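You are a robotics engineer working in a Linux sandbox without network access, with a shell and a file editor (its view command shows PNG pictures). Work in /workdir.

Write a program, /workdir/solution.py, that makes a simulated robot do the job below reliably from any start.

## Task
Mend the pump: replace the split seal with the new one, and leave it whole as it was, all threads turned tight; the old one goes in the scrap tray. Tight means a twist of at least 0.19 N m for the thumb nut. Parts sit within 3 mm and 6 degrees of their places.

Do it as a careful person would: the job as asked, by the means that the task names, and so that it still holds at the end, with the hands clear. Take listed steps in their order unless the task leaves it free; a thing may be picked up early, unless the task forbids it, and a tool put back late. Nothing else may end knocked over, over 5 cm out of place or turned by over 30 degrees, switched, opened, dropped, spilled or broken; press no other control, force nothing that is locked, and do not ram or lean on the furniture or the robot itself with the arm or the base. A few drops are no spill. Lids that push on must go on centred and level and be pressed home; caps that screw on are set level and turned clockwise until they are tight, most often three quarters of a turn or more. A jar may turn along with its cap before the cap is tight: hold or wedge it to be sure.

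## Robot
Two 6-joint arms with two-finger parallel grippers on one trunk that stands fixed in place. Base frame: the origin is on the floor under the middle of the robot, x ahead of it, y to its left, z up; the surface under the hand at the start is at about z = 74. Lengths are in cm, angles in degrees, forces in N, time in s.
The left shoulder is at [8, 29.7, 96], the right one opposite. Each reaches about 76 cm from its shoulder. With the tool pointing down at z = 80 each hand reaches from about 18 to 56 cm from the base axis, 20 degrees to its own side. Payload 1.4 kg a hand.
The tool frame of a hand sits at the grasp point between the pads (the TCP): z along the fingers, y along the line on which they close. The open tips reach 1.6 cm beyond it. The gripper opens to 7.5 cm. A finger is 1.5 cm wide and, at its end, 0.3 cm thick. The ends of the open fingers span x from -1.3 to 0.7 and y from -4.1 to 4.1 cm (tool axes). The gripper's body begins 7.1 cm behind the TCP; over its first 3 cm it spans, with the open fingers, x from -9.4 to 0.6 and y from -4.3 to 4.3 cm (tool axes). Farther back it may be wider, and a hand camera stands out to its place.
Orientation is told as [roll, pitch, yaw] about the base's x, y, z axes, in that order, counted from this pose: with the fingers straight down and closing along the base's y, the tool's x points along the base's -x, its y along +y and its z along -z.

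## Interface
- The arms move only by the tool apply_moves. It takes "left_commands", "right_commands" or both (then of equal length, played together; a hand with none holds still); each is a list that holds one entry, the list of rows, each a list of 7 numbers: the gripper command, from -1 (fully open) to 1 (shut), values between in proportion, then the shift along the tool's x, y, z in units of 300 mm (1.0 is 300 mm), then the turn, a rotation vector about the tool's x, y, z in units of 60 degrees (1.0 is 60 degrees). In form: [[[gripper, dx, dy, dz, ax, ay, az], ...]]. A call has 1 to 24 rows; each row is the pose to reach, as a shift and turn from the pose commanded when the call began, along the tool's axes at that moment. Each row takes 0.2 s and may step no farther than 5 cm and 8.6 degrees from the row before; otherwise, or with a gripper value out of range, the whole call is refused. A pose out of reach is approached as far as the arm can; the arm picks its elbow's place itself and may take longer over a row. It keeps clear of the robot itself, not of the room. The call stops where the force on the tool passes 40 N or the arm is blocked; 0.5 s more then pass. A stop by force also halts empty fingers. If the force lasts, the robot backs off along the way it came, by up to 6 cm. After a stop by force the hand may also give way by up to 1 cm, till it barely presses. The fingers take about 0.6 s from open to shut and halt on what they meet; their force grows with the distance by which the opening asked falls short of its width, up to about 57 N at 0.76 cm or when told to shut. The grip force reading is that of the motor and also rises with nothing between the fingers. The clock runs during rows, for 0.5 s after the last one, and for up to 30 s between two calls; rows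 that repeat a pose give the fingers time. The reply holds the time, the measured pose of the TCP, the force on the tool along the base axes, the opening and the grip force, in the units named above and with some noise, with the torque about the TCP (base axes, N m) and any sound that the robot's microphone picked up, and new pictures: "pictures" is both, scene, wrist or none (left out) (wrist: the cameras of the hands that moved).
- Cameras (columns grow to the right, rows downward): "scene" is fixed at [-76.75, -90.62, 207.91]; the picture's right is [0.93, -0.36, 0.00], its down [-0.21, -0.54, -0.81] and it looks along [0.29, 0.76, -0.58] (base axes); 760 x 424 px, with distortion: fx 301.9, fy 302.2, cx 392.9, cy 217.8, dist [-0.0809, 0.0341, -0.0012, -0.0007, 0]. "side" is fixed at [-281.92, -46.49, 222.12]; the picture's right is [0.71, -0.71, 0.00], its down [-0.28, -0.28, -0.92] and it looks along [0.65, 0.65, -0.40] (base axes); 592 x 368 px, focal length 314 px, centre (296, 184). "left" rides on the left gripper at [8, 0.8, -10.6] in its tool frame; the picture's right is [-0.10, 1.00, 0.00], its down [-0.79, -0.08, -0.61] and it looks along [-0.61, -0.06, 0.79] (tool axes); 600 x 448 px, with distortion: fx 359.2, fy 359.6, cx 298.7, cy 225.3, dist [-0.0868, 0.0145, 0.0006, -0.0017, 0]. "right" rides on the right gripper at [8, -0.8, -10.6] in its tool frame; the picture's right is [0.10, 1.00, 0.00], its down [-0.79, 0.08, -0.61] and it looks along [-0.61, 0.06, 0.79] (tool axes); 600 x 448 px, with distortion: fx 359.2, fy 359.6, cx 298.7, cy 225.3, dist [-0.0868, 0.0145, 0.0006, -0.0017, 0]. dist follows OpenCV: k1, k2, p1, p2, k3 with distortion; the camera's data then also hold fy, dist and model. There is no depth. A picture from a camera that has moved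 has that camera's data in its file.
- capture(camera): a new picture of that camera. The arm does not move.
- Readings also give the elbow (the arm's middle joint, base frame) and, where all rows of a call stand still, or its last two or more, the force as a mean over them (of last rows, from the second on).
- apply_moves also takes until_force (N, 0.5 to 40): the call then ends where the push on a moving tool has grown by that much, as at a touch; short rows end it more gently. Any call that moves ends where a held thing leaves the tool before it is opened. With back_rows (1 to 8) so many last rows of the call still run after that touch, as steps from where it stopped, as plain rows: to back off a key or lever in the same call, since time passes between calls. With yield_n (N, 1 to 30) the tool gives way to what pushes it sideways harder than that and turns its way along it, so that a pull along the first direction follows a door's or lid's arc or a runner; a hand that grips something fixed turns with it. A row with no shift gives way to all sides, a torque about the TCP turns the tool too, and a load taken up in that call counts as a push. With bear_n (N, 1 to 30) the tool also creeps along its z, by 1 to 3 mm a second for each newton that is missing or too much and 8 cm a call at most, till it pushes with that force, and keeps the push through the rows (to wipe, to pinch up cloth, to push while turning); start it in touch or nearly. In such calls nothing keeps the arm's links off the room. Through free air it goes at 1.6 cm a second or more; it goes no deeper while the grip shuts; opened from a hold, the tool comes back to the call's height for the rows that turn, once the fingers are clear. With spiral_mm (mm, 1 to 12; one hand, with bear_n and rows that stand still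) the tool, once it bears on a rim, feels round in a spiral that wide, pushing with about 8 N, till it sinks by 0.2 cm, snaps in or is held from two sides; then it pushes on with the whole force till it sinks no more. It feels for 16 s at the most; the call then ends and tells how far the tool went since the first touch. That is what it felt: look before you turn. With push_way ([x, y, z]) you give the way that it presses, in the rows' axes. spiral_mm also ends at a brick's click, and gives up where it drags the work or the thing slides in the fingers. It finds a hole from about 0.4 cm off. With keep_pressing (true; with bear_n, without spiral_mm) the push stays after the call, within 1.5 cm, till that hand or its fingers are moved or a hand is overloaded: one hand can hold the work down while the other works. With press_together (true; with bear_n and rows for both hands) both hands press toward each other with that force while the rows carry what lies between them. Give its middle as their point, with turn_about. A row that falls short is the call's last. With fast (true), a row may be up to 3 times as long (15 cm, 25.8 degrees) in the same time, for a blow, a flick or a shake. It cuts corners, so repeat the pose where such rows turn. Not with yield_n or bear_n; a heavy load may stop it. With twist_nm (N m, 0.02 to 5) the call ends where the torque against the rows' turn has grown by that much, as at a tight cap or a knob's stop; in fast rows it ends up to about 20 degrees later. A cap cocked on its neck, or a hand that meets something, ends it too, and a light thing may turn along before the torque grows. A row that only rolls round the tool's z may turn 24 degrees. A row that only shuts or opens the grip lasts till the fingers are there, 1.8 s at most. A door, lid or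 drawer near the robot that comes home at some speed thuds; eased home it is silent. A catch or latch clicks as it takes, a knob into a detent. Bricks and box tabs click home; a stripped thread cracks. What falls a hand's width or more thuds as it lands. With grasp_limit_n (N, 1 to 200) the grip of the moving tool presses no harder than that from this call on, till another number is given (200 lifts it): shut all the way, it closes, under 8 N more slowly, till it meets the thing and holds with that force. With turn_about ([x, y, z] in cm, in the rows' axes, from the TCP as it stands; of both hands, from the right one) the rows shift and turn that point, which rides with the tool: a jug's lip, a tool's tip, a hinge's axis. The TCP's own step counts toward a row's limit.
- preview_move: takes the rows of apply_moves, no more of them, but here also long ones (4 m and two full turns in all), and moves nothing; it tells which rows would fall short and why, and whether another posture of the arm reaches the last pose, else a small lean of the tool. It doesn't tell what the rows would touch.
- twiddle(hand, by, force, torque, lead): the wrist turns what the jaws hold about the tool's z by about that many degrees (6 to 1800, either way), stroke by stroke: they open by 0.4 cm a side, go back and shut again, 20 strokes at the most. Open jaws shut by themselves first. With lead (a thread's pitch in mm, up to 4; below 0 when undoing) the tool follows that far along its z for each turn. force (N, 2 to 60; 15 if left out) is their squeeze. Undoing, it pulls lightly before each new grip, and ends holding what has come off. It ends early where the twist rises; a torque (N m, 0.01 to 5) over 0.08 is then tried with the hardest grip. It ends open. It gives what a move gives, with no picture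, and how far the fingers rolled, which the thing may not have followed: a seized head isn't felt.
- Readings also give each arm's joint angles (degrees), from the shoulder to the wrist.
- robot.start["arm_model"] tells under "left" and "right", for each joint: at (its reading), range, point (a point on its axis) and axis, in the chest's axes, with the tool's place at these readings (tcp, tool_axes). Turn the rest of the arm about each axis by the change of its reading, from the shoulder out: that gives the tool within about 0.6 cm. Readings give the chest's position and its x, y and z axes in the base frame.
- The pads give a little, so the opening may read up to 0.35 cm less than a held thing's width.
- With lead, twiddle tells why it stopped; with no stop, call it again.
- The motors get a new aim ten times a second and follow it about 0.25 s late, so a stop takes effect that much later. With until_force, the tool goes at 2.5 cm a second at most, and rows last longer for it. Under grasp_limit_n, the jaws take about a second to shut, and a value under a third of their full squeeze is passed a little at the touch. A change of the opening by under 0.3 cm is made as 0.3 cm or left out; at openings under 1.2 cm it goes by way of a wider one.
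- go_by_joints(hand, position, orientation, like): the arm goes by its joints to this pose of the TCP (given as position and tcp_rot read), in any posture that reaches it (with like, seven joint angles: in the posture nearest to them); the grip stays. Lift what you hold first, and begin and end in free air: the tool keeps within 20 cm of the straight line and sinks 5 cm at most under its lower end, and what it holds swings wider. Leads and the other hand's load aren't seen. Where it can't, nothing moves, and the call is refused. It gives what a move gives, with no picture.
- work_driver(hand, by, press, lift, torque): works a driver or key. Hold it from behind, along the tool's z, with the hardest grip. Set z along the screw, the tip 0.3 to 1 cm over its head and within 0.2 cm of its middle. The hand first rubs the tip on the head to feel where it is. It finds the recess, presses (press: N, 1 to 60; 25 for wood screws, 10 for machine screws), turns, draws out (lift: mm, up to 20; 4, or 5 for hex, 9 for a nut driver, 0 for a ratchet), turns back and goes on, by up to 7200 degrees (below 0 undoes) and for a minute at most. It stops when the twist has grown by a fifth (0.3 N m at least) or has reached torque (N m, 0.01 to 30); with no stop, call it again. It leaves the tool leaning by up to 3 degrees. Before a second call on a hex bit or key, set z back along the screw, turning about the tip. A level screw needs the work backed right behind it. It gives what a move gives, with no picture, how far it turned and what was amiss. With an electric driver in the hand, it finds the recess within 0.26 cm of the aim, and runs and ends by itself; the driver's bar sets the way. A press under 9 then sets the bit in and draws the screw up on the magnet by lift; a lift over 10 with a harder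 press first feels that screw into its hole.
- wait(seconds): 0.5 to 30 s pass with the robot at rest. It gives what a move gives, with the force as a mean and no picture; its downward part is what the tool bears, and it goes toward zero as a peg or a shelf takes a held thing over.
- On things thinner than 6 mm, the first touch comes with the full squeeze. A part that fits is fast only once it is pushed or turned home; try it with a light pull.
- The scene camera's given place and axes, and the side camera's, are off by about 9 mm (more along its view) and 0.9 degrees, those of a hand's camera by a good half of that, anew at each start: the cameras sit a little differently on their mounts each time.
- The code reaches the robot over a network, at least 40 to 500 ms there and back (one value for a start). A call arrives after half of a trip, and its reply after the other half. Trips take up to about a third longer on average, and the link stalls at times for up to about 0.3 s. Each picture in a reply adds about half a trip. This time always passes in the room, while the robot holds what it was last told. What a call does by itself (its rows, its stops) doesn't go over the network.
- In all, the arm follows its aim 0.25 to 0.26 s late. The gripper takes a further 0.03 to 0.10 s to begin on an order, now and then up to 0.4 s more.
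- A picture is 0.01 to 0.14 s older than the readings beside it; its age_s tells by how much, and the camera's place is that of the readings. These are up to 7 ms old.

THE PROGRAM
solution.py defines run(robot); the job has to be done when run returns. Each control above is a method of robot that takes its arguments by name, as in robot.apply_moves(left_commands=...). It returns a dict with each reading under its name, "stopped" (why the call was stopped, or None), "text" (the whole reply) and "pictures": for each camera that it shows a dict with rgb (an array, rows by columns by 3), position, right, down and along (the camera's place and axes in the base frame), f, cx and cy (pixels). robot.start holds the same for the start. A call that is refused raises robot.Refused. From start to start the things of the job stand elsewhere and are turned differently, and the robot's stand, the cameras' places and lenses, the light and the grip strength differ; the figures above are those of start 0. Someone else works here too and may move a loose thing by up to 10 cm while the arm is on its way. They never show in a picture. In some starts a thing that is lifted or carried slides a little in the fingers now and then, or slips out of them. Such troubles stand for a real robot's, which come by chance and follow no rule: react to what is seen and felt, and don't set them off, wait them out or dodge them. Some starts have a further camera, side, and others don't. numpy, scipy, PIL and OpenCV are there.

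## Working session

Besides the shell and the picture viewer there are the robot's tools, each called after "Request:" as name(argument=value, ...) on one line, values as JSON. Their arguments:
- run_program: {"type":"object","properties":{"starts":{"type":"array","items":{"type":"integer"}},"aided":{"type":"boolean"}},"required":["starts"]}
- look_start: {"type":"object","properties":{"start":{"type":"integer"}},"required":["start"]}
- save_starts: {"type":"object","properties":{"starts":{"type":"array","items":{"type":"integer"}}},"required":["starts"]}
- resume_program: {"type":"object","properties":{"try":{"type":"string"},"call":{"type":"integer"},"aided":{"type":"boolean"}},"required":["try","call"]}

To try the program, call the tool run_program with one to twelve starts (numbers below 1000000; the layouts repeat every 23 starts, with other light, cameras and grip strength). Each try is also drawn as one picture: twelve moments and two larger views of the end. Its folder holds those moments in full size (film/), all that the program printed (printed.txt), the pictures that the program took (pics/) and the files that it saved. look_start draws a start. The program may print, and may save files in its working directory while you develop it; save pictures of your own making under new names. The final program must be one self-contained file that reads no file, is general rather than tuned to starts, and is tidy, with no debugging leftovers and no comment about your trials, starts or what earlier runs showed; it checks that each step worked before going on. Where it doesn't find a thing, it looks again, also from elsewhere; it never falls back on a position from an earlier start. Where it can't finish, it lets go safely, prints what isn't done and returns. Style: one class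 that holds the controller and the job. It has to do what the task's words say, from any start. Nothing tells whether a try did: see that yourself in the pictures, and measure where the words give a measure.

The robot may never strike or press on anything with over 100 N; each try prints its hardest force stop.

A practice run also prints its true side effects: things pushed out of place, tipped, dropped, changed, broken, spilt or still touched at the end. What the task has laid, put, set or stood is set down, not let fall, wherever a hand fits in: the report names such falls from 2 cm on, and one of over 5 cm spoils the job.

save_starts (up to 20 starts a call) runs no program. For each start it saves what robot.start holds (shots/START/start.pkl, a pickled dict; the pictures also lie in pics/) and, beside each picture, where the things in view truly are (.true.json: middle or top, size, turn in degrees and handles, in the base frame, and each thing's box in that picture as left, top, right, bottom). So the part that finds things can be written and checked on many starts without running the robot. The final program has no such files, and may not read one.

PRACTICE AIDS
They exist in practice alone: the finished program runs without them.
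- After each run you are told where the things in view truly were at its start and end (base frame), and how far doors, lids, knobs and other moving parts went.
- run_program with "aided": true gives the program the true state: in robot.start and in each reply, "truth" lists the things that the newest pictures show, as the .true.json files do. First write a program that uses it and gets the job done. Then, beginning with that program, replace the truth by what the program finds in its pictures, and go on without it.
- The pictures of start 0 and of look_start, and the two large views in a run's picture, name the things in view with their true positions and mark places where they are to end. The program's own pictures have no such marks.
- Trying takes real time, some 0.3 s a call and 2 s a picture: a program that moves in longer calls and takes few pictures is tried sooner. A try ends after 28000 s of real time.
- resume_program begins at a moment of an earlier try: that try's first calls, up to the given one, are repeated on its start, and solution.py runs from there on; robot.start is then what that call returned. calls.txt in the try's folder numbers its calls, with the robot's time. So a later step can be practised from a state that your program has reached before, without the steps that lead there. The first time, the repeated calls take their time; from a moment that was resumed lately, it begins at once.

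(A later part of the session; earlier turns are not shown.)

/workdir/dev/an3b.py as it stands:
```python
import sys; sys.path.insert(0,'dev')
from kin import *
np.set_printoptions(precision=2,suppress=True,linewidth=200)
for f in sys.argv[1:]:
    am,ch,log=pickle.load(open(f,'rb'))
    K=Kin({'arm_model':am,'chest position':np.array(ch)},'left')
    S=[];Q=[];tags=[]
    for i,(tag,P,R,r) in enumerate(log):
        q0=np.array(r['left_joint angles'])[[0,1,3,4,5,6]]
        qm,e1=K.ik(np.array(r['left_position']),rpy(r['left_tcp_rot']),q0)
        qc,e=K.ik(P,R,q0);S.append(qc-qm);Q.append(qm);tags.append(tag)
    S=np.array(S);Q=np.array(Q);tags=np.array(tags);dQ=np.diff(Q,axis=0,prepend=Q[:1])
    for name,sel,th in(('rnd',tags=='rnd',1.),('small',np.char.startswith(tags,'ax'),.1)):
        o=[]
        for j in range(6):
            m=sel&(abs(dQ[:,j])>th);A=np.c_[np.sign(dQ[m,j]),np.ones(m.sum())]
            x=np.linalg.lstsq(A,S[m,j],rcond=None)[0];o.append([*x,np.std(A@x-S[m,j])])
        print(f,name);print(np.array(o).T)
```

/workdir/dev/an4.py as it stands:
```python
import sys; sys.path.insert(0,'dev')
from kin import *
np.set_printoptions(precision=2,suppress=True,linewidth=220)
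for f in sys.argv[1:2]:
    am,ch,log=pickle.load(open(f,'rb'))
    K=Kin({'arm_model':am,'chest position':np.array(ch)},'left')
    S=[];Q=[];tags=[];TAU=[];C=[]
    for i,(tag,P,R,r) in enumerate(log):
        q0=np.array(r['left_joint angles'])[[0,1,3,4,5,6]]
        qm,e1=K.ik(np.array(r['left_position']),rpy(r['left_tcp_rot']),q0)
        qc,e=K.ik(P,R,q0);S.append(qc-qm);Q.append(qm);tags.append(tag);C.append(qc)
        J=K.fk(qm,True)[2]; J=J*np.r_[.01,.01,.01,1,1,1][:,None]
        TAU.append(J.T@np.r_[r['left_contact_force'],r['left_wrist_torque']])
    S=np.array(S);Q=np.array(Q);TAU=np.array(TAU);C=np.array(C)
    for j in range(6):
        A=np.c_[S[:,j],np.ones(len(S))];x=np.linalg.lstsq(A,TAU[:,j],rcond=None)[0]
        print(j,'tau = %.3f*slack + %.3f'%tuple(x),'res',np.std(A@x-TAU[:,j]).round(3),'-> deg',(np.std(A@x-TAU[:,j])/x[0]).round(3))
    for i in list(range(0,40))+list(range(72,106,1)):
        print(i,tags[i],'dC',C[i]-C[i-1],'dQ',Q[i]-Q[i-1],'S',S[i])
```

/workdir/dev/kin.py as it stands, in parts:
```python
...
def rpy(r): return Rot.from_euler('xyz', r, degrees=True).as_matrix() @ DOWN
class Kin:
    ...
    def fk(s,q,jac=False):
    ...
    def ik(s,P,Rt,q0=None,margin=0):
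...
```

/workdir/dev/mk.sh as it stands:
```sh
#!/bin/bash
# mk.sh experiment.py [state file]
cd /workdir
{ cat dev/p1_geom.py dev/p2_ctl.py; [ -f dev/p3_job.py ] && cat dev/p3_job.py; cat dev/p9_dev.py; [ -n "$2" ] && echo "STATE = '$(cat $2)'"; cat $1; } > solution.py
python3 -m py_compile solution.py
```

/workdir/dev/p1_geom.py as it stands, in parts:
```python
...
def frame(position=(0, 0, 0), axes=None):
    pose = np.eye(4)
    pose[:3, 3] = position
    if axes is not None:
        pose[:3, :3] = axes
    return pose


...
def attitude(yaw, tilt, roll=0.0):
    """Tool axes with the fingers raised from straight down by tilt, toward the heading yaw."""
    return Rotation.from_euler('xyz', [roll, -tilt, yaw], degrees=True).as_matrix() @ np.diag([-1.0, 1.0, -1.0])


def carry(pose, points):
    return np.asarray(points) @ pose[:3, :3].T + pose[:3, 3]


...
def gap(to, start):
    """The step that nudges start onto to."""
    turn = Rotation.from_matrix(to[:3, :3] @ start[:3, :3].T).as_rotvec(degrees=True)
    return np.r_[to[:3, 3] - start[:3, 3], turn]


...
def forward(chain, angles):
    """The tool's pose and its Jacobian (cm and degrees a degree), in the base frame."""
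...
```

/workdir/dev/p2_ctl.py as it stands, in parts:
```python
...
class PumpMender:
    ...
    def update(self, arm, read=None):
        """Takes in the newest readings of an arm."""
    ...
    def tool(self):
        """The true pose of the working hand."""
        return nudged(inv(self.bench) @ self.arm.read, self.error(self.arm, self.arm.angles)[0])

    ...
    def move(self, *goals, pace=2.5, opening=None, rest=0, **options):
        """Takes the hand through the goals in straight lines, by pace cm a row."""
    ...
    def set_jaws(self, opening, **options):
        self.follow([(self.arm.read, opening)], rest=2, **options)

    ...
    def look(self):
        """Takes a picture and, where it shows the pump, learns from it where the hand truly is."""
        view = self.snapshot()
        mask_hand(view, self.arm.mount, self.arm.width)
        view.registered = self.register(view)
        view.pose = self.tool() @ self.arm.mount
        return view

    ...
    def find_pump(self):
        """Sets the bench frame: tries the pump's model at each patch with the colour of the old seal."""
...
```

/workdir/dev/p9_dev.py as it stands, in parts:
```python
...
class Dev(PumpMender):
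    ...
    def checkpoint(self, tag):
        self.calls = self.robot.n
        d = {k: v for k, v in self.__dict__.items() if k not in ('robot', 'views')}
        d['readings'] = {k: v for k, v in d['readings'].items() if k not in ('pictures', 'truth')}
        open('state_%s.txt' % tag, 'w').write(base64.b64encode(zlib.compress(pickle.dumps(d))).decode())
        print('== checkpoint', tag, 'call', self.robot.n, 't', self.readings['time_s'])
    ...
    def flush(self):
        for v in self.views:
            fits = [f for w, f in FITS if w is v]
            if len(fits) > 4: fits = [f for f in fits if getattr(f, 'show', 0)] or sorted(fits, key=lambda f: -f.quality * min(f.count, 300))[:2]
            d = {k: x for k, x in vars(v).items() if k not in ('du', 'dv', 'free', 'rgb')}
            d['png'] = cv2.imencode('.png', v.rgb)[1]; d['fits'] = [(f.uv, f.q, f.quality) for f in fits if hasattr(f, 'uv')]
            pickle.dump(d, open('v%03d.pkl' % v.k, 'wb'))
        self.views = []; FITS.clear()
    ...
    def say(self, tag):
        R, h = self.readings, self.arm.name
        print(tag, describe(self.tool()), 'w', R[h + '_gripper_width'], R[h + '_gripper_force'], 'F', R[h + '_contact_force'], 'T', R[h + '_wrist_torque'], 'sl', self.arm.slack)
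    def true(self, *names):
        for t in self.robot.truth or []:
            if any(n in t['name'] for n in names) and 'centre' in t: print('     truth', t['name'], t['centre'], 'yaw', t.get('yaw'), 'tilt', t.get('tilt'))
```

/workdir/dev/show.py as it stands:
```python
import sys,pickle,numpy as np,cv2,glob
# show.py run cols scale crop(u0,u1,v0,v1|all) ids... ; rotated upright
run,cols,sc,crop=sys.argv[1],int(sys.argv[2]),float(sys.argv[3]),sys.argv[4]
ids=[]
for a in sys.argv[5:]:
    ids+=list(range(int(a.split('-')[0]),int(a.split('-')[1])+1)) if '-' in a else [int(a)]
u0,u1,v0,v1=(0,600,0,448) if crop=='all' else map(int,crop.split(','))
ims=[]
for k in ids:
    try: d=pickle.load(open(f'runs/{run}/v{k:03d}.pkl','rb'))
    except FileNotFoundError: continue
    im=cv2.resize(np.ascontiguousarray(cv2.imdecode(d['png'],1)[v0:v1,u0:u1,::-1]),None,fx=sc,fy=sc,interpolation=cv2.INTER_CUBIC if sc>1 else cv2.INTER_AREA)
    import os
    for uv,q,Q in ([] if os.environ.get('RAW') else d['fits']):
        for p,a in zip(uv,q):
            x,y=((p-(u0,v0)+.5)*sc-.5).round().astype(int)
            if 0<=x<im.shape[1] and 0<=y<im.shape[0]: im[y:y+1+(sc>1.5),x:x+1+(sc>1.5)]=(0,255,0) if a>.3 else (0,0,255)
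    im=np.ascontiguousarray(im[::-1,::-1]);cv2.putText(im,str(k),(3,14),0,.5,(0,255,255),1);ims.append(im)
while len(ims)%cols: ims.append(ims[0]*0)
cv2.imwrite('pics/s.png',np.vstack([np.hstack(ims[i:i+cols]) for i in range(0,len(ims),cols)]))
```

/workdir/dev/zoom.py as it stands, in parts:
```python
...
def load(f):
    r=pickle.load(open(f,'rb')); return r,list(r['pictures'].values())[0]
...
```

```bash
cd /workdir; cat > dev/e5.py <<'E'
PAD = np.array([-0.1, 0, 0.95])
def grasp_at(point, yaw, tilt): return frame(point, attitude(yaw, tilt)) @ frame(-PAD)
def run(robot):
    d = Dev(robot)
    try:
        d.find_pump(); print(d.bench[:3, 3], gap(d.bench, np.eye(4))[5])
        N = np.array([0, 4.5, 13.7])
        for P, yaw, tilt in [((-7, 0, 18), 0, 20), (N + (0, 0, 3), 0, 20), (N + (0, 0, 3), 50, 20), (N + (0, 0, 3), -70, 20)]:
            g = grasp_at(P, yaw, tilt); d.move(g, opening=3.7); d.look(); print('miss', gap(g, d.tool()))
        for k in range(4):
            d.move(g); print('again', gap(g, d.tool()), d.arm.slack)
        d.look()
        g = grasp_at(N, -70, 20)
        d.move(g, pace=1); d.look(); print('miss', gap(g, d.tool()))
        d.checkpoint('nut')
        for k in range(5):
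            d.set_jaws(0, grasp_limit_n=25); d.say('shut'); print('   pad', carry(d.tool(), PAD))
            for a in (-60, -10, 60):
                y0 = round(gap(d.tool(), frame(axes=attitude(0, 20)))[5])
                d.move(*[grasp_at(N, y, 20) for y in np.linspace(y0, a, 2 + abs(a - y0) // 6)[1:]], rest=2); d.say('turn'); print('   pad', carry(d.tool(), PAD))
            d.look(); d.true('nut'); N[2] = carry(d.tool(), PAD)[2]
            d.set_jaws(3.7)
            d.move(*[grasp_at(N, y, 20) for y in np.linspace(60, -70, 23)[1:]]); d.look(); print('miss', gap(grasp_at(N, -70, 20), d.tool())); d.true('nut')
            d.checkpoint('s%d' % k)
    finally:
        d.flush()
E
dev/mk.sh dev/e5.py
```

```text
(no output)
```

Request:
run_program(starts=[0], aided=true)

```text
start 0: the program ran to its end; ended at 108 s after 62 calls; force stops 0; side effects: none; picture: runs/007_start0/film.png
truly, at the start (base frame, cm): new seal middle [52.9, 2.8, 75.3], turned 132.0 degrees; pump cylinder middle [49.0, 16.0, 82.2], turned -90.0 degrees; pump piston middle [49.0, 16.0, 85.0], turned -90.0 degrees; stroke spacer middle [49.0, 16.0, 82.2], turned -90.0 degrees; guide bush middle [49.0, 16.0, 86.0], turned -90.0 degrees; pump yoke middle [49.0, 16.0, 86.9], turned -90.0 degrees; thumb nut middle [49.0, 20.5, 88.2], turned -90.0 degrees; split seal middle [49.0, 16.0, 78.5], turned -90.0 degrees; scrap tray top [58.0, -10.5, 75.2], turned -90.0 degrees; orange cloth middle [44.4, -32.3, 76.5], its own corners [[53.0, -29.8, 74.5], [51.2, -36.8, 74.5], [47.8, -36.5, 75.0], [38.3, -24.0, 74.5]], 26% lying open; cloth tray middle [46.0, -32.5, 75.2], turned -90.0 degrees; scrap tray middle [58.0, -10.5, 76.2], turned -90.0 degrees; valve block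 middle [49.0, 16.0, 81.8], turned -90.0 degrees; service board middle [49.0, 16.0, 74.4], turned -90.0 degrees
truly, at the end (base frame, cm): new seal middle [52.9, 2.8, 75.3], turned 132.0 degrees; pump cylinder middle [49.0, 16.0, 82.2], turned -90.0 degrees; pump piston middle [49.0, 16.0, 85.0], turned -90.0 degrees; guide bush middle [49.0, 16.0, 86.0], turned -90.0 degrees; pump yoke middle [49.0, 16.0, 86.9], turned -90.0 degrees; thumb nut middle [49.0, 20.5, 88.4], turned -147.0 degrees; thumb nut middle [49.0, 11.5, 88.2], turned -90.0 degrees; split seal middle [49.0, 16.0, 78.5], turned -90.0 degrees; scrap tray top [58.0, -10.5, 75.2], turned -90.0 degrees; orange cloth middle [44.4, -32.3, 76.5], its own corners [[53.0, -29.8, 74.5], [51.2, -36.8, 74.5], [47.8, -36.5, 75.0], [38.3, -24.0, 74.5]], 26% lying open; valve block middle [49.0, 16.0, 81.8], turned -90.0 degrees; cloth tray middle [46.0, -32.5, 75.2], turned -90.0 degrees; service board middle [49.0, 16.0, 74.4], turned -90.0 degrees; pump leaflet middle [76.4, 16.3, 87.3], turned -90.0 degrees; scrap tray middle [58.0, -10.5, 76.2], turned -90.0 degrees; pink mailer front wall middle [45.0, 23.7, 50.1], turned to 0.0 degrees (shut 90.0, open 0.0)
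truly, parts that move: pink mailer front wall turns from 90 (shut) to 0 (open) degrees: 0 at the start, 0 to 0 on the way, 0 at the end
.5, 88.2] yaw -90.0 tilt 0
== checkpoint s2 call 44 t 73.5
shut [-0.09  5.   14.47] yaw -69.9 tilt 19.5 roll -0.3 w 2.52 21.2 F [-3.3, -0.2, 0.3] T [-0.01, -0.12, 0.0] sl [-0.07 -0.44 -0.56  1.15 -0.66 -0.09]
   pad [ 0.05  4.62 13.6 ]
turn [-0.12  4.83 14.51] yaw -59.9 tilt 19.6 roll -0.6 w 2.52 21.0 F [2.6, -0.7, 2.4] T [-0.07, 0.07, -0.07] sl [ 0.22 -1.67  1.14 -0.6   0.52  0.36]
   pad [ 0.08  4.47 13.65]
turn [-0.42  4.48 14.51] yaw -10.2 tilt 20.1 roll -0.1 w 2.49 22.5 F [-0.6, -0.3, -1.1] T [0.06, -0.05, -0.08] sl [ 0.22 -1.56 -0.23  0.88  0.52  0.36]
   pad [-0.01  4.41 13.66]
turn [-0.16  4.02 14.48] yaw 59.8 tilt 19.5 roll 0.2 w 2.46 22.0 F [-2.6, 0.5, 0.6] T [-0.03, 0.01, -0.04] sl [ 0.22 -0.09 -0.56  0.6   0.52  0.36]
   pad [ 0.04  4.38 13.61]
  v14 reg True q 0.50 n 491 step [-0.01 -0.01  0.02 -0.04  0.14 -0.16] sd [0.02 0.01 0.02 0.1  0.14 0.16]
     truth thumb nut [49.0, 20.5, 88.4] yaw 81.0 tilt 0
     truth thumb nut [49.0, 11.5, 88.2] yaw -90.0 tilt 0
  v15 reg True q 0.47 n 739 step [ 0.05 -0.   -0.03 -0.15  0.06 -0.03] sd [0.02 0.03 0.03 0.13 0.11 0.16]
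miss [ 0.41 -0.25  0.16 -0.47 -1.1  -0.16]
     truth thumb nut [49.0, 20.5, 88.4] yaw 81.0 tilt 0
     truth thumb nut [49.0, 11.5, 88.2] yaw -90.0 tilt 0
== checkpoint s3 call 53 t 91.0
shut [-0.2   5.37 14.36] yaw -69.9 tilt 19.1 roll -0.3 w 2.52 21.6 F [-1.5, -0.3, 0.1] T [0.07, -0.03, 0.02] sl [ 0.29  0.29 -0.16  1.45 -0.77  0.14]
   pad [-0.06  4.99 13.5 ]
turn [-0.34  5.13 14.41] yaw -60.3 tilt 19.3 roll -0.2 w 2.52 21.2 F [4.1, 0.8, 2.6] T [0.02, 0.02, -0.07] sl [ 0.22 -0.62  0.56 -1.21  0.52  0.97]
   pad [-0.14  4.77 13.55]
turn [-0.79  4.49 14.41] yaw -9.8 tilt 19.2 roll -0.4 w 2.49 22.3 F [-0.6, 1.1, 1.7] T [-0.04, 0.0, -0.09] sl [ 0.22 -0.36 -0.16 -1.44  0.52  0.36]
   pad [-0.39  4.42 13.54]
turn [-0.31  3.84 14.4 ] yaw 59.6 tilt 19.1 roll 0.1 w 2.46 21.7 F [-4.2, 1.9, 0.4] T [-0.03, 0.12, -0.07] sl [ 0.22  0.62 -0.56  0.6   1.43  0.36]
   pad [-0.11  4.19 13.54]
  v16 reg True q 0.51 n 528 step [-0.02 -0.14 -0.   -0.02  0.05 -0.14] sd [0.02 0.01 0.03 0.1  0.14 0.16]
     truth thumb nut [49.0, 20.5, 88.4] yaw -146.0 tilt 0
     truth thumb nut [49.0, 11.5, 88.2] yaw -90.0 tilt 0
  v17 reg True q 0.47 n 717 step [ 0.01  0.02 -0.01 -0.02 -0.05  0.04] sd [0.02 0.03 0.03 0.13 0.11 0.16]
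miss [ 0.25 -0.08  0.01 -0.25 -0.57 -0.09]
     truth thumb nut [49.0, 20.5, 88.4] yaw -147.0 tilt 0
     truth thumb nut [49.0, 11.5, 88.2] yaw -90.0 tilt 0
== checkpoint s4 call 62 t 108.0
```

```bash
cd /workdir; grep -v "11.5, 88.2" runs/007_start0/printed.txt | cut -c1-200 | head -60; python3 dev/show.py 007_start0 3 0.7 all 3-11
```

```text
  v1 reg True q 0.57 n 1211 step [ 0.48 -0.49 -0.57  1.1   1.18  0.29] sd [0.22 0.25 0.13 0.24 0.46 0.58]
[49.7  14.61 74.8 ] -0.6586620243916207
  v2 reg True q 0.60 n 1108 step [ 0.18 -0.64  0.3  -0.34  0.36  0.17] sd [0.07 0.06 0.04 0.14 0.22 0.28]
miss [-0.18  0.59 -0.43  0.1   0.01 -0.3 ]
  v3 reg True q 0.61 n 901 step [ 0.09 -0.12  0.11 -0.19  0.19 -0.  ] sd [0.03 0.02 0.03 0.1  0.17 0.18]
miss [-0.02  0.09 -0.15  0.65 -0.15  0.03]
  v4 reg True q 0.56 n 459 step [ 0.14 -0.07  0.11 -0.41  0.48  0.3 ] sd [0.03 0.02 0.03 0.12 0.18 0.18]
miss [-0.24 -0.   -0.21  0.21 -0.15 -0.23]
  v5 reg True q 0.59 n 713 step [ 0.18  0.12  0.13  0.09  0.48 -0.02] sd [0.02 0.04 0.04 0.16 0.12 0.18]
miss [-0.07  0.02 -0.09 -0.07 -0.86 -0.21]
again [ 0.03 -0.07  0.56 -0.12 -0.9   0.07] [ 0.04 -1.57  0.56 -0.6   0.03 -0.36]
again [-0.05 -0.04 -0.   -0.13  0.39 -0.18] [ 0.2  -0.62  0.56 -0.6   0.29  0.36]
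again [ 0.01 -0.05 -0.1   0.05  0.24  0.39] [ 0.14  0.85 -0.56  0.6  -0.52  0.12]
again [-0.03 -0.02 -0.25  0.03  0.24  0.09] [ 0.25  1.05 -0.56  0.37  0.17  0.36]
  v6 reg True q 0.59 n 718 step [ 0.02  0.11 -0.03  0.02  0.08  0.02] sd [0.02 0.04 0.04 0.15 0.11 0.16]
  v7 reg True q 0.55 n 716 step [-0.   -0.03  0.02 -0.14  0.12  0.05] sd [0.02 0.04 0.03 0.14 0.1  0.16]
miss [ 0.18 -0.14 -0.16 -0.24 -0.24 -0.26]
== checkpoint nut call 17 t 21.9
shut [-0.14  5.19 14.53] yaw -69.7 tilt 19.7 roll 0.3 w 2.46 22.5 F [1.6, -0.8, 3.1] T [0.05, 0.17, 0.0] sl [0.34 0.51 0.29 0.09 0.   0.49]
   pad [ 0.01  4.8  13.67]
turn [-0.25  5.04 14.58] yaw -61.6 tilt 19.7 roll -0.0 w 2.44 21.7 F [2.8, 0.1, 2.8] T [-0.07, 0.01, -0.28] sl [ 0.22 -0.62  0.56 -1.55  0.52  2.3 ]
   pad [-0.05  4.68 13.72]
turn [-0.66  4.57 14.53] yaw -8.8 tilt 19.7 roll -0.4 w 2.46 21.2 F [-2.6, 1.1, 0.9] T [-0.03, -0.07, -0.08] sl [ 0.22 -0.12 -0.32 -1.36  0.52  0.38]
   pad [-0.25  4.5  13.67]
turn [-0.32  3.91 14.54] yaw 60.1 tilt 19.3 roll -0.3 w 2.46 21.8 F [-4.6, 1.8, -0.3] T [-0.05, -0.03, -0.06] sl [ 0.22  0.62 -0.56  0.6   1.25  0.36]
   pad [-0.11  4.26 13.68]
  v8 reg True q 0.56 n 513 step [ 0.04 -0.1  -0.04 -0.02  0.16  0.03] sd [0.02 0.01 0.02 0.11 0.15 0.16]
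     truth thumb nut [49.0, 20.5, 88.2] yaw 36.0 tilt 0
  v9 reg True q 0.51 n 667 step [ 0.02  0.02 -0.01 -0.12  0.05 -0.02] sd [0.02 0.04 0.03 0.13 0.11 0.16]
miss [ 0.01  0.04 -0.03  0.13  0.06  0.11]
     truth thumb nut [49.0, 20.5, 88.2] yaw 36.0 tilt 0
== checkpoint s0 call 26 t 39.4
shut [-0.04  4.95 14.59] yaw -70.1 tilt 20.1 roll 0.0 w 2.49 20.4 F [-1.3, 1.4, -0.2] T [0.06, -0.02, -0.05] sl [ 0.    0.42 -0.27  0.49 -0.52 -0.25]
   pad [ 0.1   4.55 13.74]
turn [-0.13  4.81 14.63] yaw -60.3 tilt 20.1 roll 0.0 w 2.46 21.3 F [4.1, 0.1, 1.8] T [-0.03, 0.1, -0.06] sl [ 0.22 -0.62  0.56 -0.6   0.52  0.36]
   pad [ 0.08  4.44 13.77]
turn [-0.39  4.46 14.62] yaw -10.1 tilt 20.2 roll -0.1 w 2.46 20.5 F [3.9, -1.3, 1.8] T [-0.01, 0.11, -0.07] sl [ 0.22 -0.26 -0.   -0.09  0.52  0.36]
   pad [ 0.03  4.39 13.77]
turn [-0.17  4.06 14.59] yaw 60.1 tilt 19.8 roll -0.4 w 2.46 20.6 F [-1.1, 0.5, 0.3] T [-0.09, 0.17, -0.04] sl [ 0.22  0.62 -0.56  0.6   0.52  0.36]
   pad [ 0.05  4.42 13.73]
  v10 reg True q 0.50 n 491 step [ 0.07 -0.03 -0.02  0.02  0.14 -0.09] sd [0.02 0.01 0.02 0.1  0.15 0.17]
     truth thumb nut [49.0, 20.5, 88.3] yaw 171.0 tilt 0
  v11 reg True q 0.51 n 668 step [-0.    0.02  0.01 -0.11  0.03 -0.01] sd [0.02 0.04 0.03 0.13 0.11 0.16]
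miss [-0.15  0.11 -0.35  0.21  0.5   0.07]
     truth thumb nut [49.0, 20.5, 88.3] yaw 171.0 tilt 0
== checkpoint s1 call 35 t 56.4
shut [-0.    4.87 14.95] yaw -70.1 tilt 20.5 roll 0.3 w 2.49 22.0 F [-4.1, -0.4, 0.4] T [0.11, -0.1, -0.01] sl [-0.03  0.61 -0.65  0.64 -0.35 -0.31]
   pad [ 0.15  4.48 14.09]
turn [-0.03  4.67 14.96] yaw -60.1 tilt 20.7 roll 0.2 w 2.49 20.9 F [2.7, -0.7, 3.4] T [-0.08, 0.13, -0.08] sl [ 0.22 -0.62  0.56 -0.6   0.52  0.36]
   pad [ 0.19  4.3  14.11]
turn [-0.14  4.44 14.9 ] yaw -10.1 tilt 20.8 roll -0.3 w 2.44 21.5 F [0.3, 0.5, 3.2] T [-0.15, -0.09, -0.05] sl [ 0.22 -0.15  0.23  0.18  0.52  0.36]
   pad [ 0.28  4.36 14.05]
turn [-0.03  4.25 14.86] yaw 60.2 tilt 20.5 roll -0.8 w 2.44 21.4 F [-2.4, 0.8, 1.0] T [-0.05, 0.12, -0.06] sl [ 0.22  0.62 -0.56  1.46  0.52  0.36]
   pad [ 0.2   4.61 14.  ]
  v12 reg True q 0.51 n 465 step [ 0.04 -0.    0.03  0.01  0.1  -0.09] sd [0.02 0.01 0.03 0.1  0.14 0.17]
     truth thumb nut [49.0, 20.5, 88.3] yaw -55.0 tilt 0
  v13 reg True q 0.47 n 682 step [ 0.01  0.   -0.05 -0.09  0.02  0.06] sd [0.02 0.03 0.03 0.13 0.11 0.16]
miss [ 0.22  0.    0.48 -0.31 -1.06 -0.1 ]
     truth thumb nut [49.0, 20.5, 88.3] yaw -55.0 tilt 0
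== checkpoint s2 call 44 t 73.5
```

View /workdir/pics/s.png

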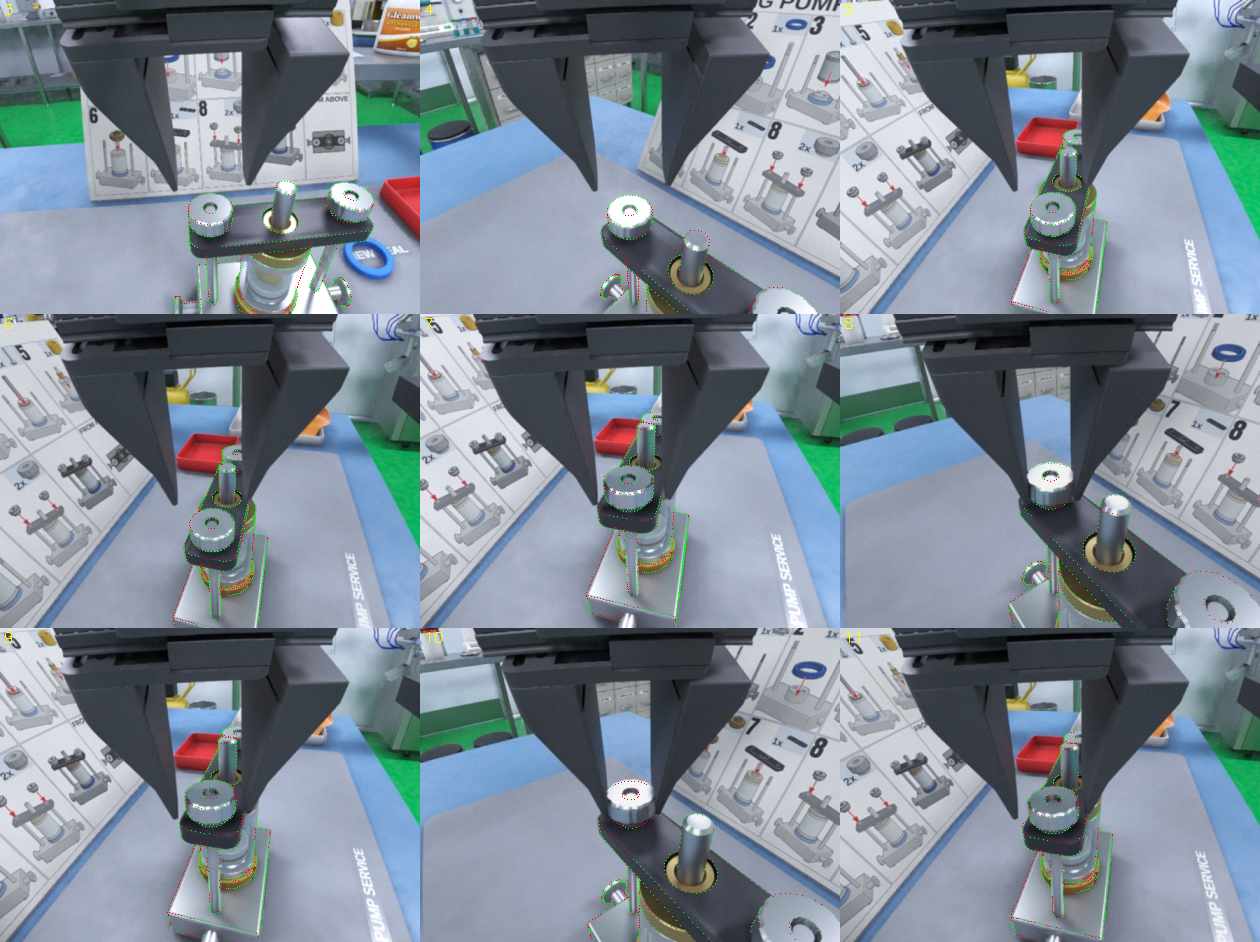

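```bash
cd /workdir; python3 dev/an3b.py runs/005_start0/log.pkl runs/005_start7/log.pkl; cat >> dev/an4.py <<'E'
E
python3 - <<'E'
import sys; sys.path.insert(0,'dev')
from kin import *
np.set_printoptions(precision=2,suppress=True,linewidth=220)
am,ch,log=pickle.load(open('runs/005_start0/log.pkl','rb'))
K=Kin({'arm_model':am,'chest position':np.array(ch)},'left')
pq=None
for i,(tag,P,R,r) in enumerate(log):
    q0=np.array(r['left_joint angles'])[[0,1,3,4,5,6]]
    qm,e1=K.ik(np.array(r['left_position']),rpy(r['left_tcp_rot']),q0)
    qc,e=K.ik(P,R,q0)
    J=K.fk(qm,True)[2]; J=J*np.r_[.01,.01,.01,1,1,1][:,None]
    if i>=120: print(i,'dQ',(qm-pq).round(1),'S',qc-qm,'tau',J.T@np.r_[r['left_contact_force'],r['left_wrist_torque']])
    pq=qm
E
```

```text
runs/005_start0/log.pkl rnd
[[ 0.2   0.74  0.64  0.71  0.56  0.39]
 [-0.06 -0.03 -0.12  0.07 -0.06 -0.01]
 [ 0.13  0.16  0.25  0.35  0.14  0.18]]
runs/005_start0/log.pkl small
[[ 0.18  0.58  0.53  0.57  0.04  0.32]
 [-0.2   0.01 -0.22  0.05  0.02 -0.05]
 [ 0.13  0.28  0.13  0.34  0.26  0.17]]
runs/005_start7/log.pkl rnd
[[ 0.31  0.67  0.57  0.69  0.62  0.43]
 [ 0.    0.07 -0.15  0.04  0.03 -0.  ]
 [ 0.22  0.26  0.27  0.22  0.14  0.2 ]]
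runs/005_start7/log.pkl small
[[ 0.19  0.57  0.59  0.55  0.32  0.32]
 [-0.01 -0.19 -0.03 -0.09 -0.17 -0.07]
 [ 0.16  0.25  0.23  0.48  0.25  0.18]]
120 dQ [ 0.8  1.9 -0.2  2.2  0.5  6.7] S [ 0.07  0.48 -0.41  0.61  0.28  0.37] tau [-0.43  0.49  1.17  0.63  0.22 -0.08]
121 dQ [  3.1   4.  -17.9  12.6   3.5   9.1] S [ 0.27  0.62 -0.65  0.55  0.69  0.53] tau [-0.07  0.66  2.22  1.51 -0.01 -0.16]
122 dQ [ -5.7  -8.6  15.  -14.9 -14.2 -39.5] S [-0.35 -1.06  0.72 -0.93 -0.46 -0.49] tau [ 0.25 -0.38 -1.01 -0.59 -0.1   0.04]
123 dQ [-3.1 -2.7  0.   3.1  0.  -0.1] S [-0.18 -0.6   0.05  0.45  0.17  0.18] tau [ 0.27  0.12 -0.26 -0.35 -0.13  0.06]
124 dQ [ 2.1 -0.   0.7  0.3 12.7 28.7] S [0.27 0.56 0.   0.59 0.63 0.48] tau [-0.09  0.21  0.64  0.4   0.01 -0.08]
125 dQ [  3.4   7.5 -14.7   9.6  -2.8  -7. ] S [ 0.03  1.09 -1.27  1.2  -0.67 -0.36] tau [-0.07  0.81  2.17  1.35  0.04  0.03]
126 dQ [ 6.6  4.8  5.5 -7.8  1.   6.6] S [0.11 0.57 0.11 0.02 0.49 0.28] tau [-0.37 -0.44 -0.61 -0.18  0.12 -0.07]
127 dQ [ -5.9  -2.3   8.1  -8.2  -7.1 -22.1] S [-0.41 -1.02  0.52 -0.58 -0.76 -0.61] tau [ 0.06 -0.4  -0.99 -0.55 -0.01  0.07]
128 dQ [-1.1 -2.7 -6.4 10.4  4.8 14.8] S [-0.13 -0.49 -0.85  0.86  0.63  0.32] tau [ 0.16  0.44  0.37 -0.02 -0.12  0.04]
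129 dQ [ 2.9  3.   0.  -5.5  7.1 13.7] S [ 0.35  0.52 -0.67 -0.44  0.62  0.38] tau [-0.14 -0.41 -0.19  0.16  0.03 -0.09]
130 dQ [ 4.1 -4.6 -1.9  3.3 -0.2 -4.5] S [ 0.24 -0.75 -0.59  0.9  -0.36 -0.03] tau [-0.26  0.31 -0.23 -0.47  0.1   0.05]
131 dQ [-10.3  -1.2  12.3  -2.1  -7.9 -13.5] S [-0.22 -0.73  0.49 -0.31 -0.59 -0.15] tau [ 0.26 -0.35 -1.25 -0.73 -0.11  0.09]
132 dQ [ -1.1   9.1 -18.6   8.9  -3.6 -10.8] S [-0.16  0.61 -0.59  0.67 -0.32 -0.3 ] tau [-0.02  0.53  1.23  0.71 -0.01  0.06]
133 dQ [ 7.5 -8.4  9.3 -7.8 12.2 27.3] S [ 0.1  -0.89  0.58 -0.71  0.45  0.26] tau [-0.12 -0.57 -2.   -1.26  0.09  0.01]
134 dQ [ 2.8 11.7 -9.5  4.6 -4.1 -1.8] S [ 0.04  0.86 -0.79  0.66 -0.46 -0.45] tau [-0.08  0.31  1.18  0.84  0.02 -0.04]
135 dQ [ -0.6  -9.1  16.2 -13.1 -12.7 -34.1] S [-0.43 -0.79  0.45 -0.72 -0.82 -0.61] tau [ 0.02 -0.32 -1.88 -1.33 -0.02  0.  ]
136 dQ [ -1.2  -2.  -12.1  22.5  10.3  30. ] S [-0.08 -0.57 -0.87  0.99  0.56  0.68] tau [-0.02  0.42  0.28 -0.16 -0.01 -0.  ]
137 dQ [ -5.2 -10.8  17.9 -17.9  -8.7 -25.8] S [-0.22 -0.52  0.25 -0.45 -0.62 -0.32] tau [ 0.26 -0.11 -1.13 -0.82 -0.14  0.09]
138 dQ [  1.4  13.2 -15.2   8.3   9.1  23.4] S [ 0.09  0.64 -0.77  0.91  0.39  0.53] tau [-0.16  0.21  0.77  0.48  0.05 -0.08]
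139 dQ [ 7.1 -1.4 10.3 -9.2  8.1 16.4] S [ 0.28 -0.63  0.29 -0.59  0.57  0.52] tau [ 0.08 -0.47 -2.   -1.35 -0.09  0.06]
140 dQ [ -3.8   1.1  -3.2   1.  -17.5 -44.4] S [-0.32  0.75 -0.98  1.04 -0.81 -0.28] tau [ 0.27  0.63  1.27  0.65 -0.11  0.1 ]
141 dQ [ 0.   0.  -0.1  0.   0.   0. ] S [-0.32  0.71 -0.91  1.01 -0.81 -0.28] tau [ 0.26  0.72  1.59  0.87 -0.11  0.07]
142 dQ [-0.  0. -0.  0. -0. -0.] S [-0.32  0.7  -0.87  0.98 -0.81 -0.28] tau [ 0.25  0.17  1.14  0.84 -0.15  0.15]
143 dQ [-0.  0. -0.  0. -0. -0.] S [-0.31  0.69 -0.84  0.96 -0.8  -0.27] tau [-0.27  0.4   1.2   0.75  0.14  0.04]
```

```bash
cd /workdir; cat > dev/e6.py <<'E'
PAD = np.array([-0.1, 0, 0.95])
def grasp_at(point, yaw, tilt): return frame(point, attitude(yaw, tilt)) @ frame(-PAD)
def run(robot):
    d = Dev(robot); d.VERBOSE = False
    try:
        N = np.array([0, 4.5, 13.85]); total = 663
        for k in range(16):
            d.move(grasp_at(N, -70, 20))
            d.set_jaws(0, grasp_limit_n=25); z0 = carry(d.tool(), PAD)[2]
            d.move(*[grasp_at(N, y, 20) for y in np.linspace(-70, 80, 27)[1:]], pace=3); total += 150
            z1 = carry(d.tool(), PAD)[2]
            d.move(grasp_at(N + (0, 0, 0.6), 80, 20)); z2 = carry(d.tool(), PAD)[2]
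            d.look(); print(total, 'z %.2f %.2f %.2f' % (z0, z1, z2), 'F', d.readings['left_contact_force'], 't', d.readings['time_s'], [(t['centre'], t['yaw']) for t in d.robot.truth if 'nut' in t['name']][:1])
            if z2 - z1 > 0.35: break
            d.move(grasp_at(N, 80, 20)); N[2] += 0.05
            d.set_jaws(3.7)
            d.move(*[grasp_at(N, y, 20) for y in np.linspace(80, -70, 27)[1:]], pace=3)
        d.checkpoint('off')
    finally:
        d.flush()
E
dev/mk.sh dev/e6.py runs/007_start0/state_s4.txt
```

```text
(no output)
```

Request:
resume_program(try="007_start0", call=62, aided=true)

```text
start 0: the program ran to its end; ended at 311 s after 106 calls; force stops 0; side effects: pmp nut0 is still touched; picture: runs/008_start0/film.png
truly, at the start (base frame, cm): new seal middle [52.9, 2.8, 75.3], turned 132.0 degrees; pump cylinder middle [49.0, 16.0, 82.2], turned -90.0 degrees; pump piston middle [49.0, 16.0, 85.0], turned -90.0 degrees; stroke spacer middle [49.0, 16.0, 82.2], turned -90.0 degrees; guide bush middle [49.0, 16.0, 86.0], turned -90.0 degrees; pump yoke middle [49.0, 16.0, 86.9], turned -90.0 degrees; thumb nut middle [49.0, 20.5, 88.2], turned -90.0 degrees; split seal middle [49.0, 16.0, 78.5], turned -90.0 degrees; scrap tray top [58.0, -10.5, 75.2], turned -90.0 degrees; orange cloth middle [44.4, -32.3, 76.5], its own corners [[53.0, -29.8, 74.5], [51.2, -36.8, 74.5], [47.8, -36.5, 75.0], [38.3, -24.0, 74.5]], 26% lying open; cloth tray middle [46.0, -32.5, 75.2], turned -90.0 degrees; scrap tray middle [58.0, -10.5, 76.2], turned -90.0 degrees; valve block middle [49.0, 16.0, 81.8], turned -90.0 degrees; service board middle [49.0, 16.0, 74.4], turned -90.0 degrees
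truly, at the end (base frame, cm): new seal middle [52.9, 2.8, 75.3], turned 132.0 degrees; pump cylinder middle [49.0, 16.0, 82.2], turned -90.0 degrees; pump piston middle [49.0, 16.0, 85.0], turned -90.0 degrees; guide bush middle [49.0, 16.0, 86.0], turned -90.0 degrees; pump yoke middle [48.9, 16.0, 86.9], turned -90.0 degrees; thumb nut middle [48.9, 20.6, 89.4], turned 72.0 degrees; scrap tray top [58.0, -10.5, 75.2], turned -90.0 degrees; orange cloth middle [44.4, -32.3, 76.5], its own corners [[53.0, -29.8, 74.5], [51.2, -36.8, 74.5], [47.8, -36.5, 75.0], [38.3, -24.0, 74.5]], 26% lying open; valve block middle [49.0, 16.0, 81.8], turned -90.0 degrees; cloth tray middle [46.0, -32.5, 75.2], turned -90.0 degrees; service board middle [49.0, 16.0, 74.4], turned -90.0 degrees; pump leaflet middle [76.4, 16.3, 87.3], turned -90.0 degrees; scrap tray middle [58.0, -10.5, 76.2], turned -90.0 degrees; pink mailer front wall middle [45.0, 23.7, 50.1], turned to 0.0 degrees (shut 90.0, open 0.0)
truly, parts that move: pink mailer front wall turns from 90 (shut) to 0 (open) degrees: 0 at the start, 0 to 0 on the way, 0 at the end
813 z 13.85 13.81 13.96 F [-1.8, 0.2, -4.1] t 118.2 [([49.0, 20.5, 88.5], 12.0)]
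963 z 14.01 13.93 13.98 F [-5.5, 0.9, -4.8] t 137.1 [([49.0, 20.5, 88.5], 159.0)]
1113 z 14.02 13.92 14.04 F [-4.9, 2.2, -5.0] t 156.4 [([49.0, 20.5, 88.6], -51.0)]
1263 z 14.08 14.01 14.14 F [-0.6, 0.6, -5.4] t 176.2 [([49.0, 20.5, 88.6], 102.0)]
1413 z 14.39 14.30 14.32 F [-3.3, 1.0, -0.6] t 195.2 [([49.0, 20.5, 88.7], -112.0)]
1563 z 14.02 14.08 14.21 F [-2.0, 2.6, -9.3] t 214.3 [([49.0, 20.5, 88.7], 39.0)]
1713 z 14.25 14.24 14.37 F [-3.3, 2.3, -6.7] t 234.5 [([49.0, 20.5, 88.8], -167.0)]
1863 z 14.30 14.33 14.44 F [-6.6, 1.2, -9.7] t 253.8 [([49.0, 20.5, 88.8], -21.0)]
2013 z 14.51 14.40 14.57 F [1.3, 0.8, -3.2] t 272.6 [([49.0, 20.5, 88.9], 130.0)]
2163 z 14.50 14.70 14.77 F [3.9, -1.1, -0.6] t 291.7 [([48.9, 20.5, 89.1], -77.0)]
2313 z 14.39 14.25 14.72 F [0.2, 0.4, 0.6] t 310.9 [([48.9, 20.6, 89.4], 72.0)]
== checkpoint off call 168 t 310.9
```

```bash
cd /workdir; python3 - <<'E'
import sys; sys.path.insert(0,'dev')
from kin import *
np.set_printoptions(precision=2,suppress=True,linewidth=220)
for f in ('runs/005_start0/log.pkl','runs/005_start7/log.pkl'):
  am,ch,log=pickle.load(open(f,'rb'))
  K=Kin({'arm_model':am,'chest position':np.array(ch)},'left')
  A=[];W=[];S=[]
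  for i,(tag,P,R,r) in enumerate(log):
    q0=np.array(r['left_joint angles'])[[0,1,3,4,5,6]]
    qm,e1=K.ik(np.array(r['left_position']),rpy(r['left_tcp_rot']),q0)
    qc,e=K.ik(P,R,q0)
    J=K.fk(qm,True)[2]; J=J*np.r_[.01,.01,.01,1,1,1][:,None]
    M=-np.linalg.inv(J.T); A.append(np.c_[M*(qc-qm),M]); W.append(np.r_[r['left_contact_force'],r['left_wrist_torque']]); S.append(qc-qm)
  A=np.array(A);W=np.array(W);S=np.array(S)
  for sel,name in ((slice(0,3),'F'),(slice(3,6),'T')):
    x=np.linalg.lstsq(A[:,sel].reshape(-1,12),W[:,sel].ravel(),rcond=None)[0]
    print(name,x,'res',(A[:,sel]@x-W[:,sel]).std(0),'of',W[:,sel].std(0))
  B=np.c_[S,np.ones(len(S))][:101]; x=np.linalg.lstsq(B,W[:101],rcond=None)[0]; print(x.T,(B@x-W[:101]).std(0)); print(-np.linalg.inv(J.T))
E
```

```text
F [ 0.41  0.61  0.5   0.14  0.19  0.01 -0.12  0.37  0.48  0.42  0.16  0.13] res [1.22 0.65 0.69] of [2.45 0.94 1.1 ]
T [-0.03 -0.   -0.    0.07  0.05  0.08 -0.14  0.1   0.1   0.01  0.09 -0.02] res [0.02 0.03 0.03] of [0.03 0.06 0.04]
[[ 1.09 -2.77  1.13 -1.21 -0.49 -0.13  0.29]
 [ 0.23  0.84 -0.22  0.4   0.63  0.65  0.18]
 [ 0.59  0.53  1.38 -0.76  0.01 -0.44  0.13]
 [ 0.03  0.01  0.01 -0.01 -0.06 -0.01 -0.01]
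 [ 0.03 -0.01 -0.02 -0.09  0.03 -0.04  0.01]
 [ 0.05 -0.   -0.01 -0.01 -0.03 -0.12 -0.01]] [0.9  0.58 0.63 0.02 0.03 0.02]
[[ 0.94 -3.52  3.96 -0.5   0.34  0.88]
 [ 3.04  1.03 -1.13 -0.13  1.11  2.84]
 [-0.    1.26  2.78 -4.04  0.   -0.  ]
 [-0.52 -0.24  0.33 -0.38 -1.08 -0.14]
 [ 0.16 -0.79  1.07 -1.24  0.33  0.04]
 [-0.07  0.03 -0.04  0.09 -0.39 -1.  ]]
F [ 0.42  0.6   0.48  0.09 -0.06  0.11 -6.55  0.1   0.09  0.14  1.72  6.33] res [1.14 0.66 0.63] of [2.33 1.01 1.02]
T [-0.06  0.   -0.    0.06  0.05  0.07 -0.08  0.01  0.03  0.02  0.04 -0.01] res [0.02 0.03 0.03] of [0.04 0.05 0.04]
[[-1.25 -2.14  1.99 -0.31  0.98  0.66 -0.  ]
 [ 0.73  0.47 -0.33  0.41  0.05  1.03  0.3 ]
 [ 0.08  0.78  1.3  -0.31  0.09 -0.02 -0.18]
 [ 0.06 -0.01 -0.01 -0.03 -0.06 -0.02 -0.01]
 [ 0.08 -0.03 -0.03 -0.09  0.03 -0.06 -0.02]
 [ 0.13 -0.02 -0.03 -0.03 -0.05 -0.15 -0.03]] [0.82 0.51 0.55 0.02 0.03 0.02]
[[ 0.93 -3.53  3.96 -0.51  0.34  0.87]
 [ 3.04  1.02 -1.12 -0.16  1.11  2.84]
 [ 0.    1.24  2.79 -4.04 -0.    0.  ]
 [-0.52 -0.23  0.34 -0.38 -1.08 -0.14]
 [ 0.16 -0.79  1.07 -1.24  0.33  0.04]
 [-0.07  0.04 -0.05  0.1  -0.39 -1.  ]]
```

```bash
cd /workdir; ls runs; cat > dev/e7.py <<'E'
PAD = np.array([-0.1, 0, 0.95])
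def grasp_at(point, yaw, tilt): return frame(point, attitude(yaw, tilt)) @ frame(-PAD)
def run(robot):
    d = Dev(robot); d.VERBOSE = False; arm = d.arm; log = []
    try:
        N = np.array([0, 4.5, 13.7])
        d.move(*[grasp_at(N, y, 20) for y in np.linspace(-70, -20, 9)[1:]])
        d.set_jaws(0, grasp_limit_n=200)
        c0 = arm.angles.copy(); c = arm.angles + arm.slack
        def to(c1, grip=1.0):
            nonlocal c
            s = gap(inv(forward(arm.chain, c)[0]) @ forward(arm.chain, c1)[0], np.eye(4))
            d.readings = r = d.robot.apply_moves(left_commands=[[[grip, *(s[:3] / 30).tolist(), *(s[3:] / 60).tolist()]] * 2], pictures='none')
            c = c1; d.update(arm)
            J = forward(arm.chain, arm.angles)[1]; J[:3] = np.degrees(J[:3]) / 100
            tau = J.T @ np.r_[r['left_contact_force'], r['left_wrist_torque']]
            log.append((c - arm.angles, tau, J, r['left_contact_force'], r['left_wrist_torque']))
            print('S', c - arm.angles, 'tau', tau, 'F', r['left_contact_force'], 'dp', arm.read[:3, 3] - p0)
        p0 = arm.read[:3, 3]
        J = forward(arm.chain, c0)[1]; J[:3] = np.degrees(J[:3]) / 100
        K = np.array([1, 1, 1, .12, .12, .12])
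        for F in [(0, 0, 0), (0, 0, -15), (0, 0, -25), (0, 0, 15), (12, 0, 0), (-12, 0, 0), (0, 12, 0), (0, -12, 0), (0, 0, 0)]:
            print(F, end=' '); to(c0 + np.clip(J.T @ np.r_[F, 0, 0, 0] / K, -7, 7) * 0.5); print(F, end=' '); to(c0 + np.clip(J.T @ np.r_[F, 0, 0, 0] / K, -7, 7)); to(c0)
        pickle.dump(log, open('log.pkl', 'wb'))
    finally:
        d.flush()
E
dev/mk.sh dev/e7.py runs/007_start0/state_nut.txt
```

```text
002_start0
003_start0
004_start0
005_start0
005_start7
006_start0
007_start0
008_start0
```

Request:
resume_program(try="007_start0", call=17, aided=true)

```text
start 0: the program crashed; ended at 32 s after 8 calls; force stops 0; side effects: pmp yoke is still touched; pmp nut0 is still touched; picture: runs/009_start0/film.png
truly, at the start (base frame, cm): new seal middle [52.9, 2.8, 75.3], turned 132.0 degrees; pump cylinder middle [49.0, 16.0, 82.2], turned -90.0 degrees; pump piston middle [49.0, 16.0, 85.0], turned -90.0 degrees; stroke spacer middle [49.0, 16.0, 82.2], turned -90.0 degrees; guide bush middle [49.0, 16.0, 86.0], turned -90.0 degrees; pump yoke middle [49.0, 16.0, 86.9], turned -90.0 degrees; thumb nut middle [49.0, 20.5, 88.2], turned -90.0 degrees; split seal middle [49.0, 16.0, 78.5], turned -90.0 degrees; scrap tray top [58.0, -10.5, 75.2], turned -90.0 degrees; orange cloth middle [44.4, -32.3, 76.5], its own corners [[53.0, -29.8, 74.5], [51.2, -36.8, 74.5], [47.8, -36.5, 75.0], [38.3, -24.0, 74.5]], 26% lying open; cloth tray middle [46.0, -32.5, 75.2], turned -90.0 degrees; scrap tray middle [58.0, -10.5, 76.2], turned -90.0 degrees; valve block middle [49.0, 16.0, 81.8], turned -90.0 degrees; service board middle [49.0, 16.0, 74.4], turned -90.0 degrees
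truly, at the end (base frame, cm): new seal middle [52.9, 2.8, 75.3], turned 132.0 degrees; pump cylinder middle [49.0, 16.0, 82.2], turned -90.0 degrees; pump piston middle [49.0, 16.0, 85.0], turned -90.0 degrees; stroke spacer middle [49.0, 16.0, 82.2], turned -90.0 degrees; guide bush middle [49.0, 16.0, 86.0], turned -90.0 degrees; pump yoke middle [49.0, 16.0, 86.9], turned -90.0 degrees; thumb nut middle [49.0, 20.5, 88.2], turned -90.0 degrees; thumb nut middle [49.0, 11.5, 88.2], turned -90.0 degrees; split seal middle [49.0, 16.0, 78.5], turned -90.0 degrees; scrap tray top [58.0, -10.5, 75.2], turned -90.0 degrees; orange cloth middle [44.4, -32.3, 76.5], its own corners [[53.0, -29.8, 74.5], [51.2, -36.8, 74.5], [47.8, -36.5, 75.0], [38.3, -24.0, 74.5]], 26% lying open; valve block middle [49.0, 16.0, 81.8], turned -90.0 degrees; service board middle [49.0, 16.0, 74.4], turned -90.0 degrees; cloth tray middle [46.0, -32.5, 75.2], turned -90.0 degrees; pump leaflet middle [76.4, 16.3, 87.3], turned -90.0 degrees; scrap tray middle [58.0, -10.5, 76.2], turned -90.0 degrees
truly, parts that move: pink mailer front wall turns from 90 (shut) to 0 (open) degrees: 0 at the start, 0 to 0 on the way, 0 at the end
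(0, 0, 0) S [ 0.11 -0.01 -0.06  0.05  0.14  0.1 ] tau [ 0.59  0.29  0.38  0.19 -0.17  0.06] F [-1.0, -1.2, -0.6] dp [ 0.    0.05 -0.03]
(0, 0, 0) S [ 0.11 -0.   -0.04  0.03  0.14  0.1 ] tau [ 0.21  0.04  0.08  0.04 -0.   -0.02] F [-0.3, -0.4, -0.1] dp [ 0.    0.05 -0.02]
S [ 0.11 -0.   -0.04  0.02  0.18  0.2 ] tau [ 0.81 -0.18 -0.06  0.02 -0.15 -0.  ] F [-0.7, -1.7, 0.4] dp [ 0.    0.05 -0.02]
(0, 0, -15) S [0.07 3.05 1.87 3.13 0.28 0.21] tau [ 0.67 -3.8  -3.12 -0.8  -0.16  0.04] F [1.6, -2.0, 9.0] dp [-0.1   0.02 -0.22]
(0, 0, -15) S [0.07 5.87 4.04 5.8  0.37 0.37] tau [ 0.49 -7.73 -5.83 -1.18 -0.13  0.03] F [1.7, -1.6, 18.5] dp [-0.26  0.05 -0.48]
Traceback (most recent call last):
  File "solution.py", line 662, in run
    print(F, end=' '); to(c0 + np.clip(J.T @ np.r_[F, 0, 0, 0] / K, -7, 7) * 0.5); print(F, end=' '); to(c0 + np.clip(J.T @ np.r_[F, 0, 0, 0] / K, -7, 7)); to(c0)
                                                                                                                                                            ~~^^^^
  File "solution.py", line 652, in to
    d.readings = r = d.robot.apply_moves(left_commands=[[[grip, *(s[:3] / 30).tolist(), *(s[3:] / 60).tolist()]] * 2], pictures='none')
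                     ~~~~~~~~~~~~~~~~~~~^^^^^^^^^^^^^^^^^^^^^^^^^^^^^^^^^^^^^^^^^^^^^^^^^^^^^^^^^^^^^^^^^^^^^^^^^^^^^^^^^^^^^^^^^^^^^^^
  File "solution.py", line 594, in g
    s.n += 1; r = f(*a, **kw); s.truth = r.get('truth', s.truth)
                  ~^^^^^^^^^^
Refused: row 1 steps farther than a row can; nothing moved
```

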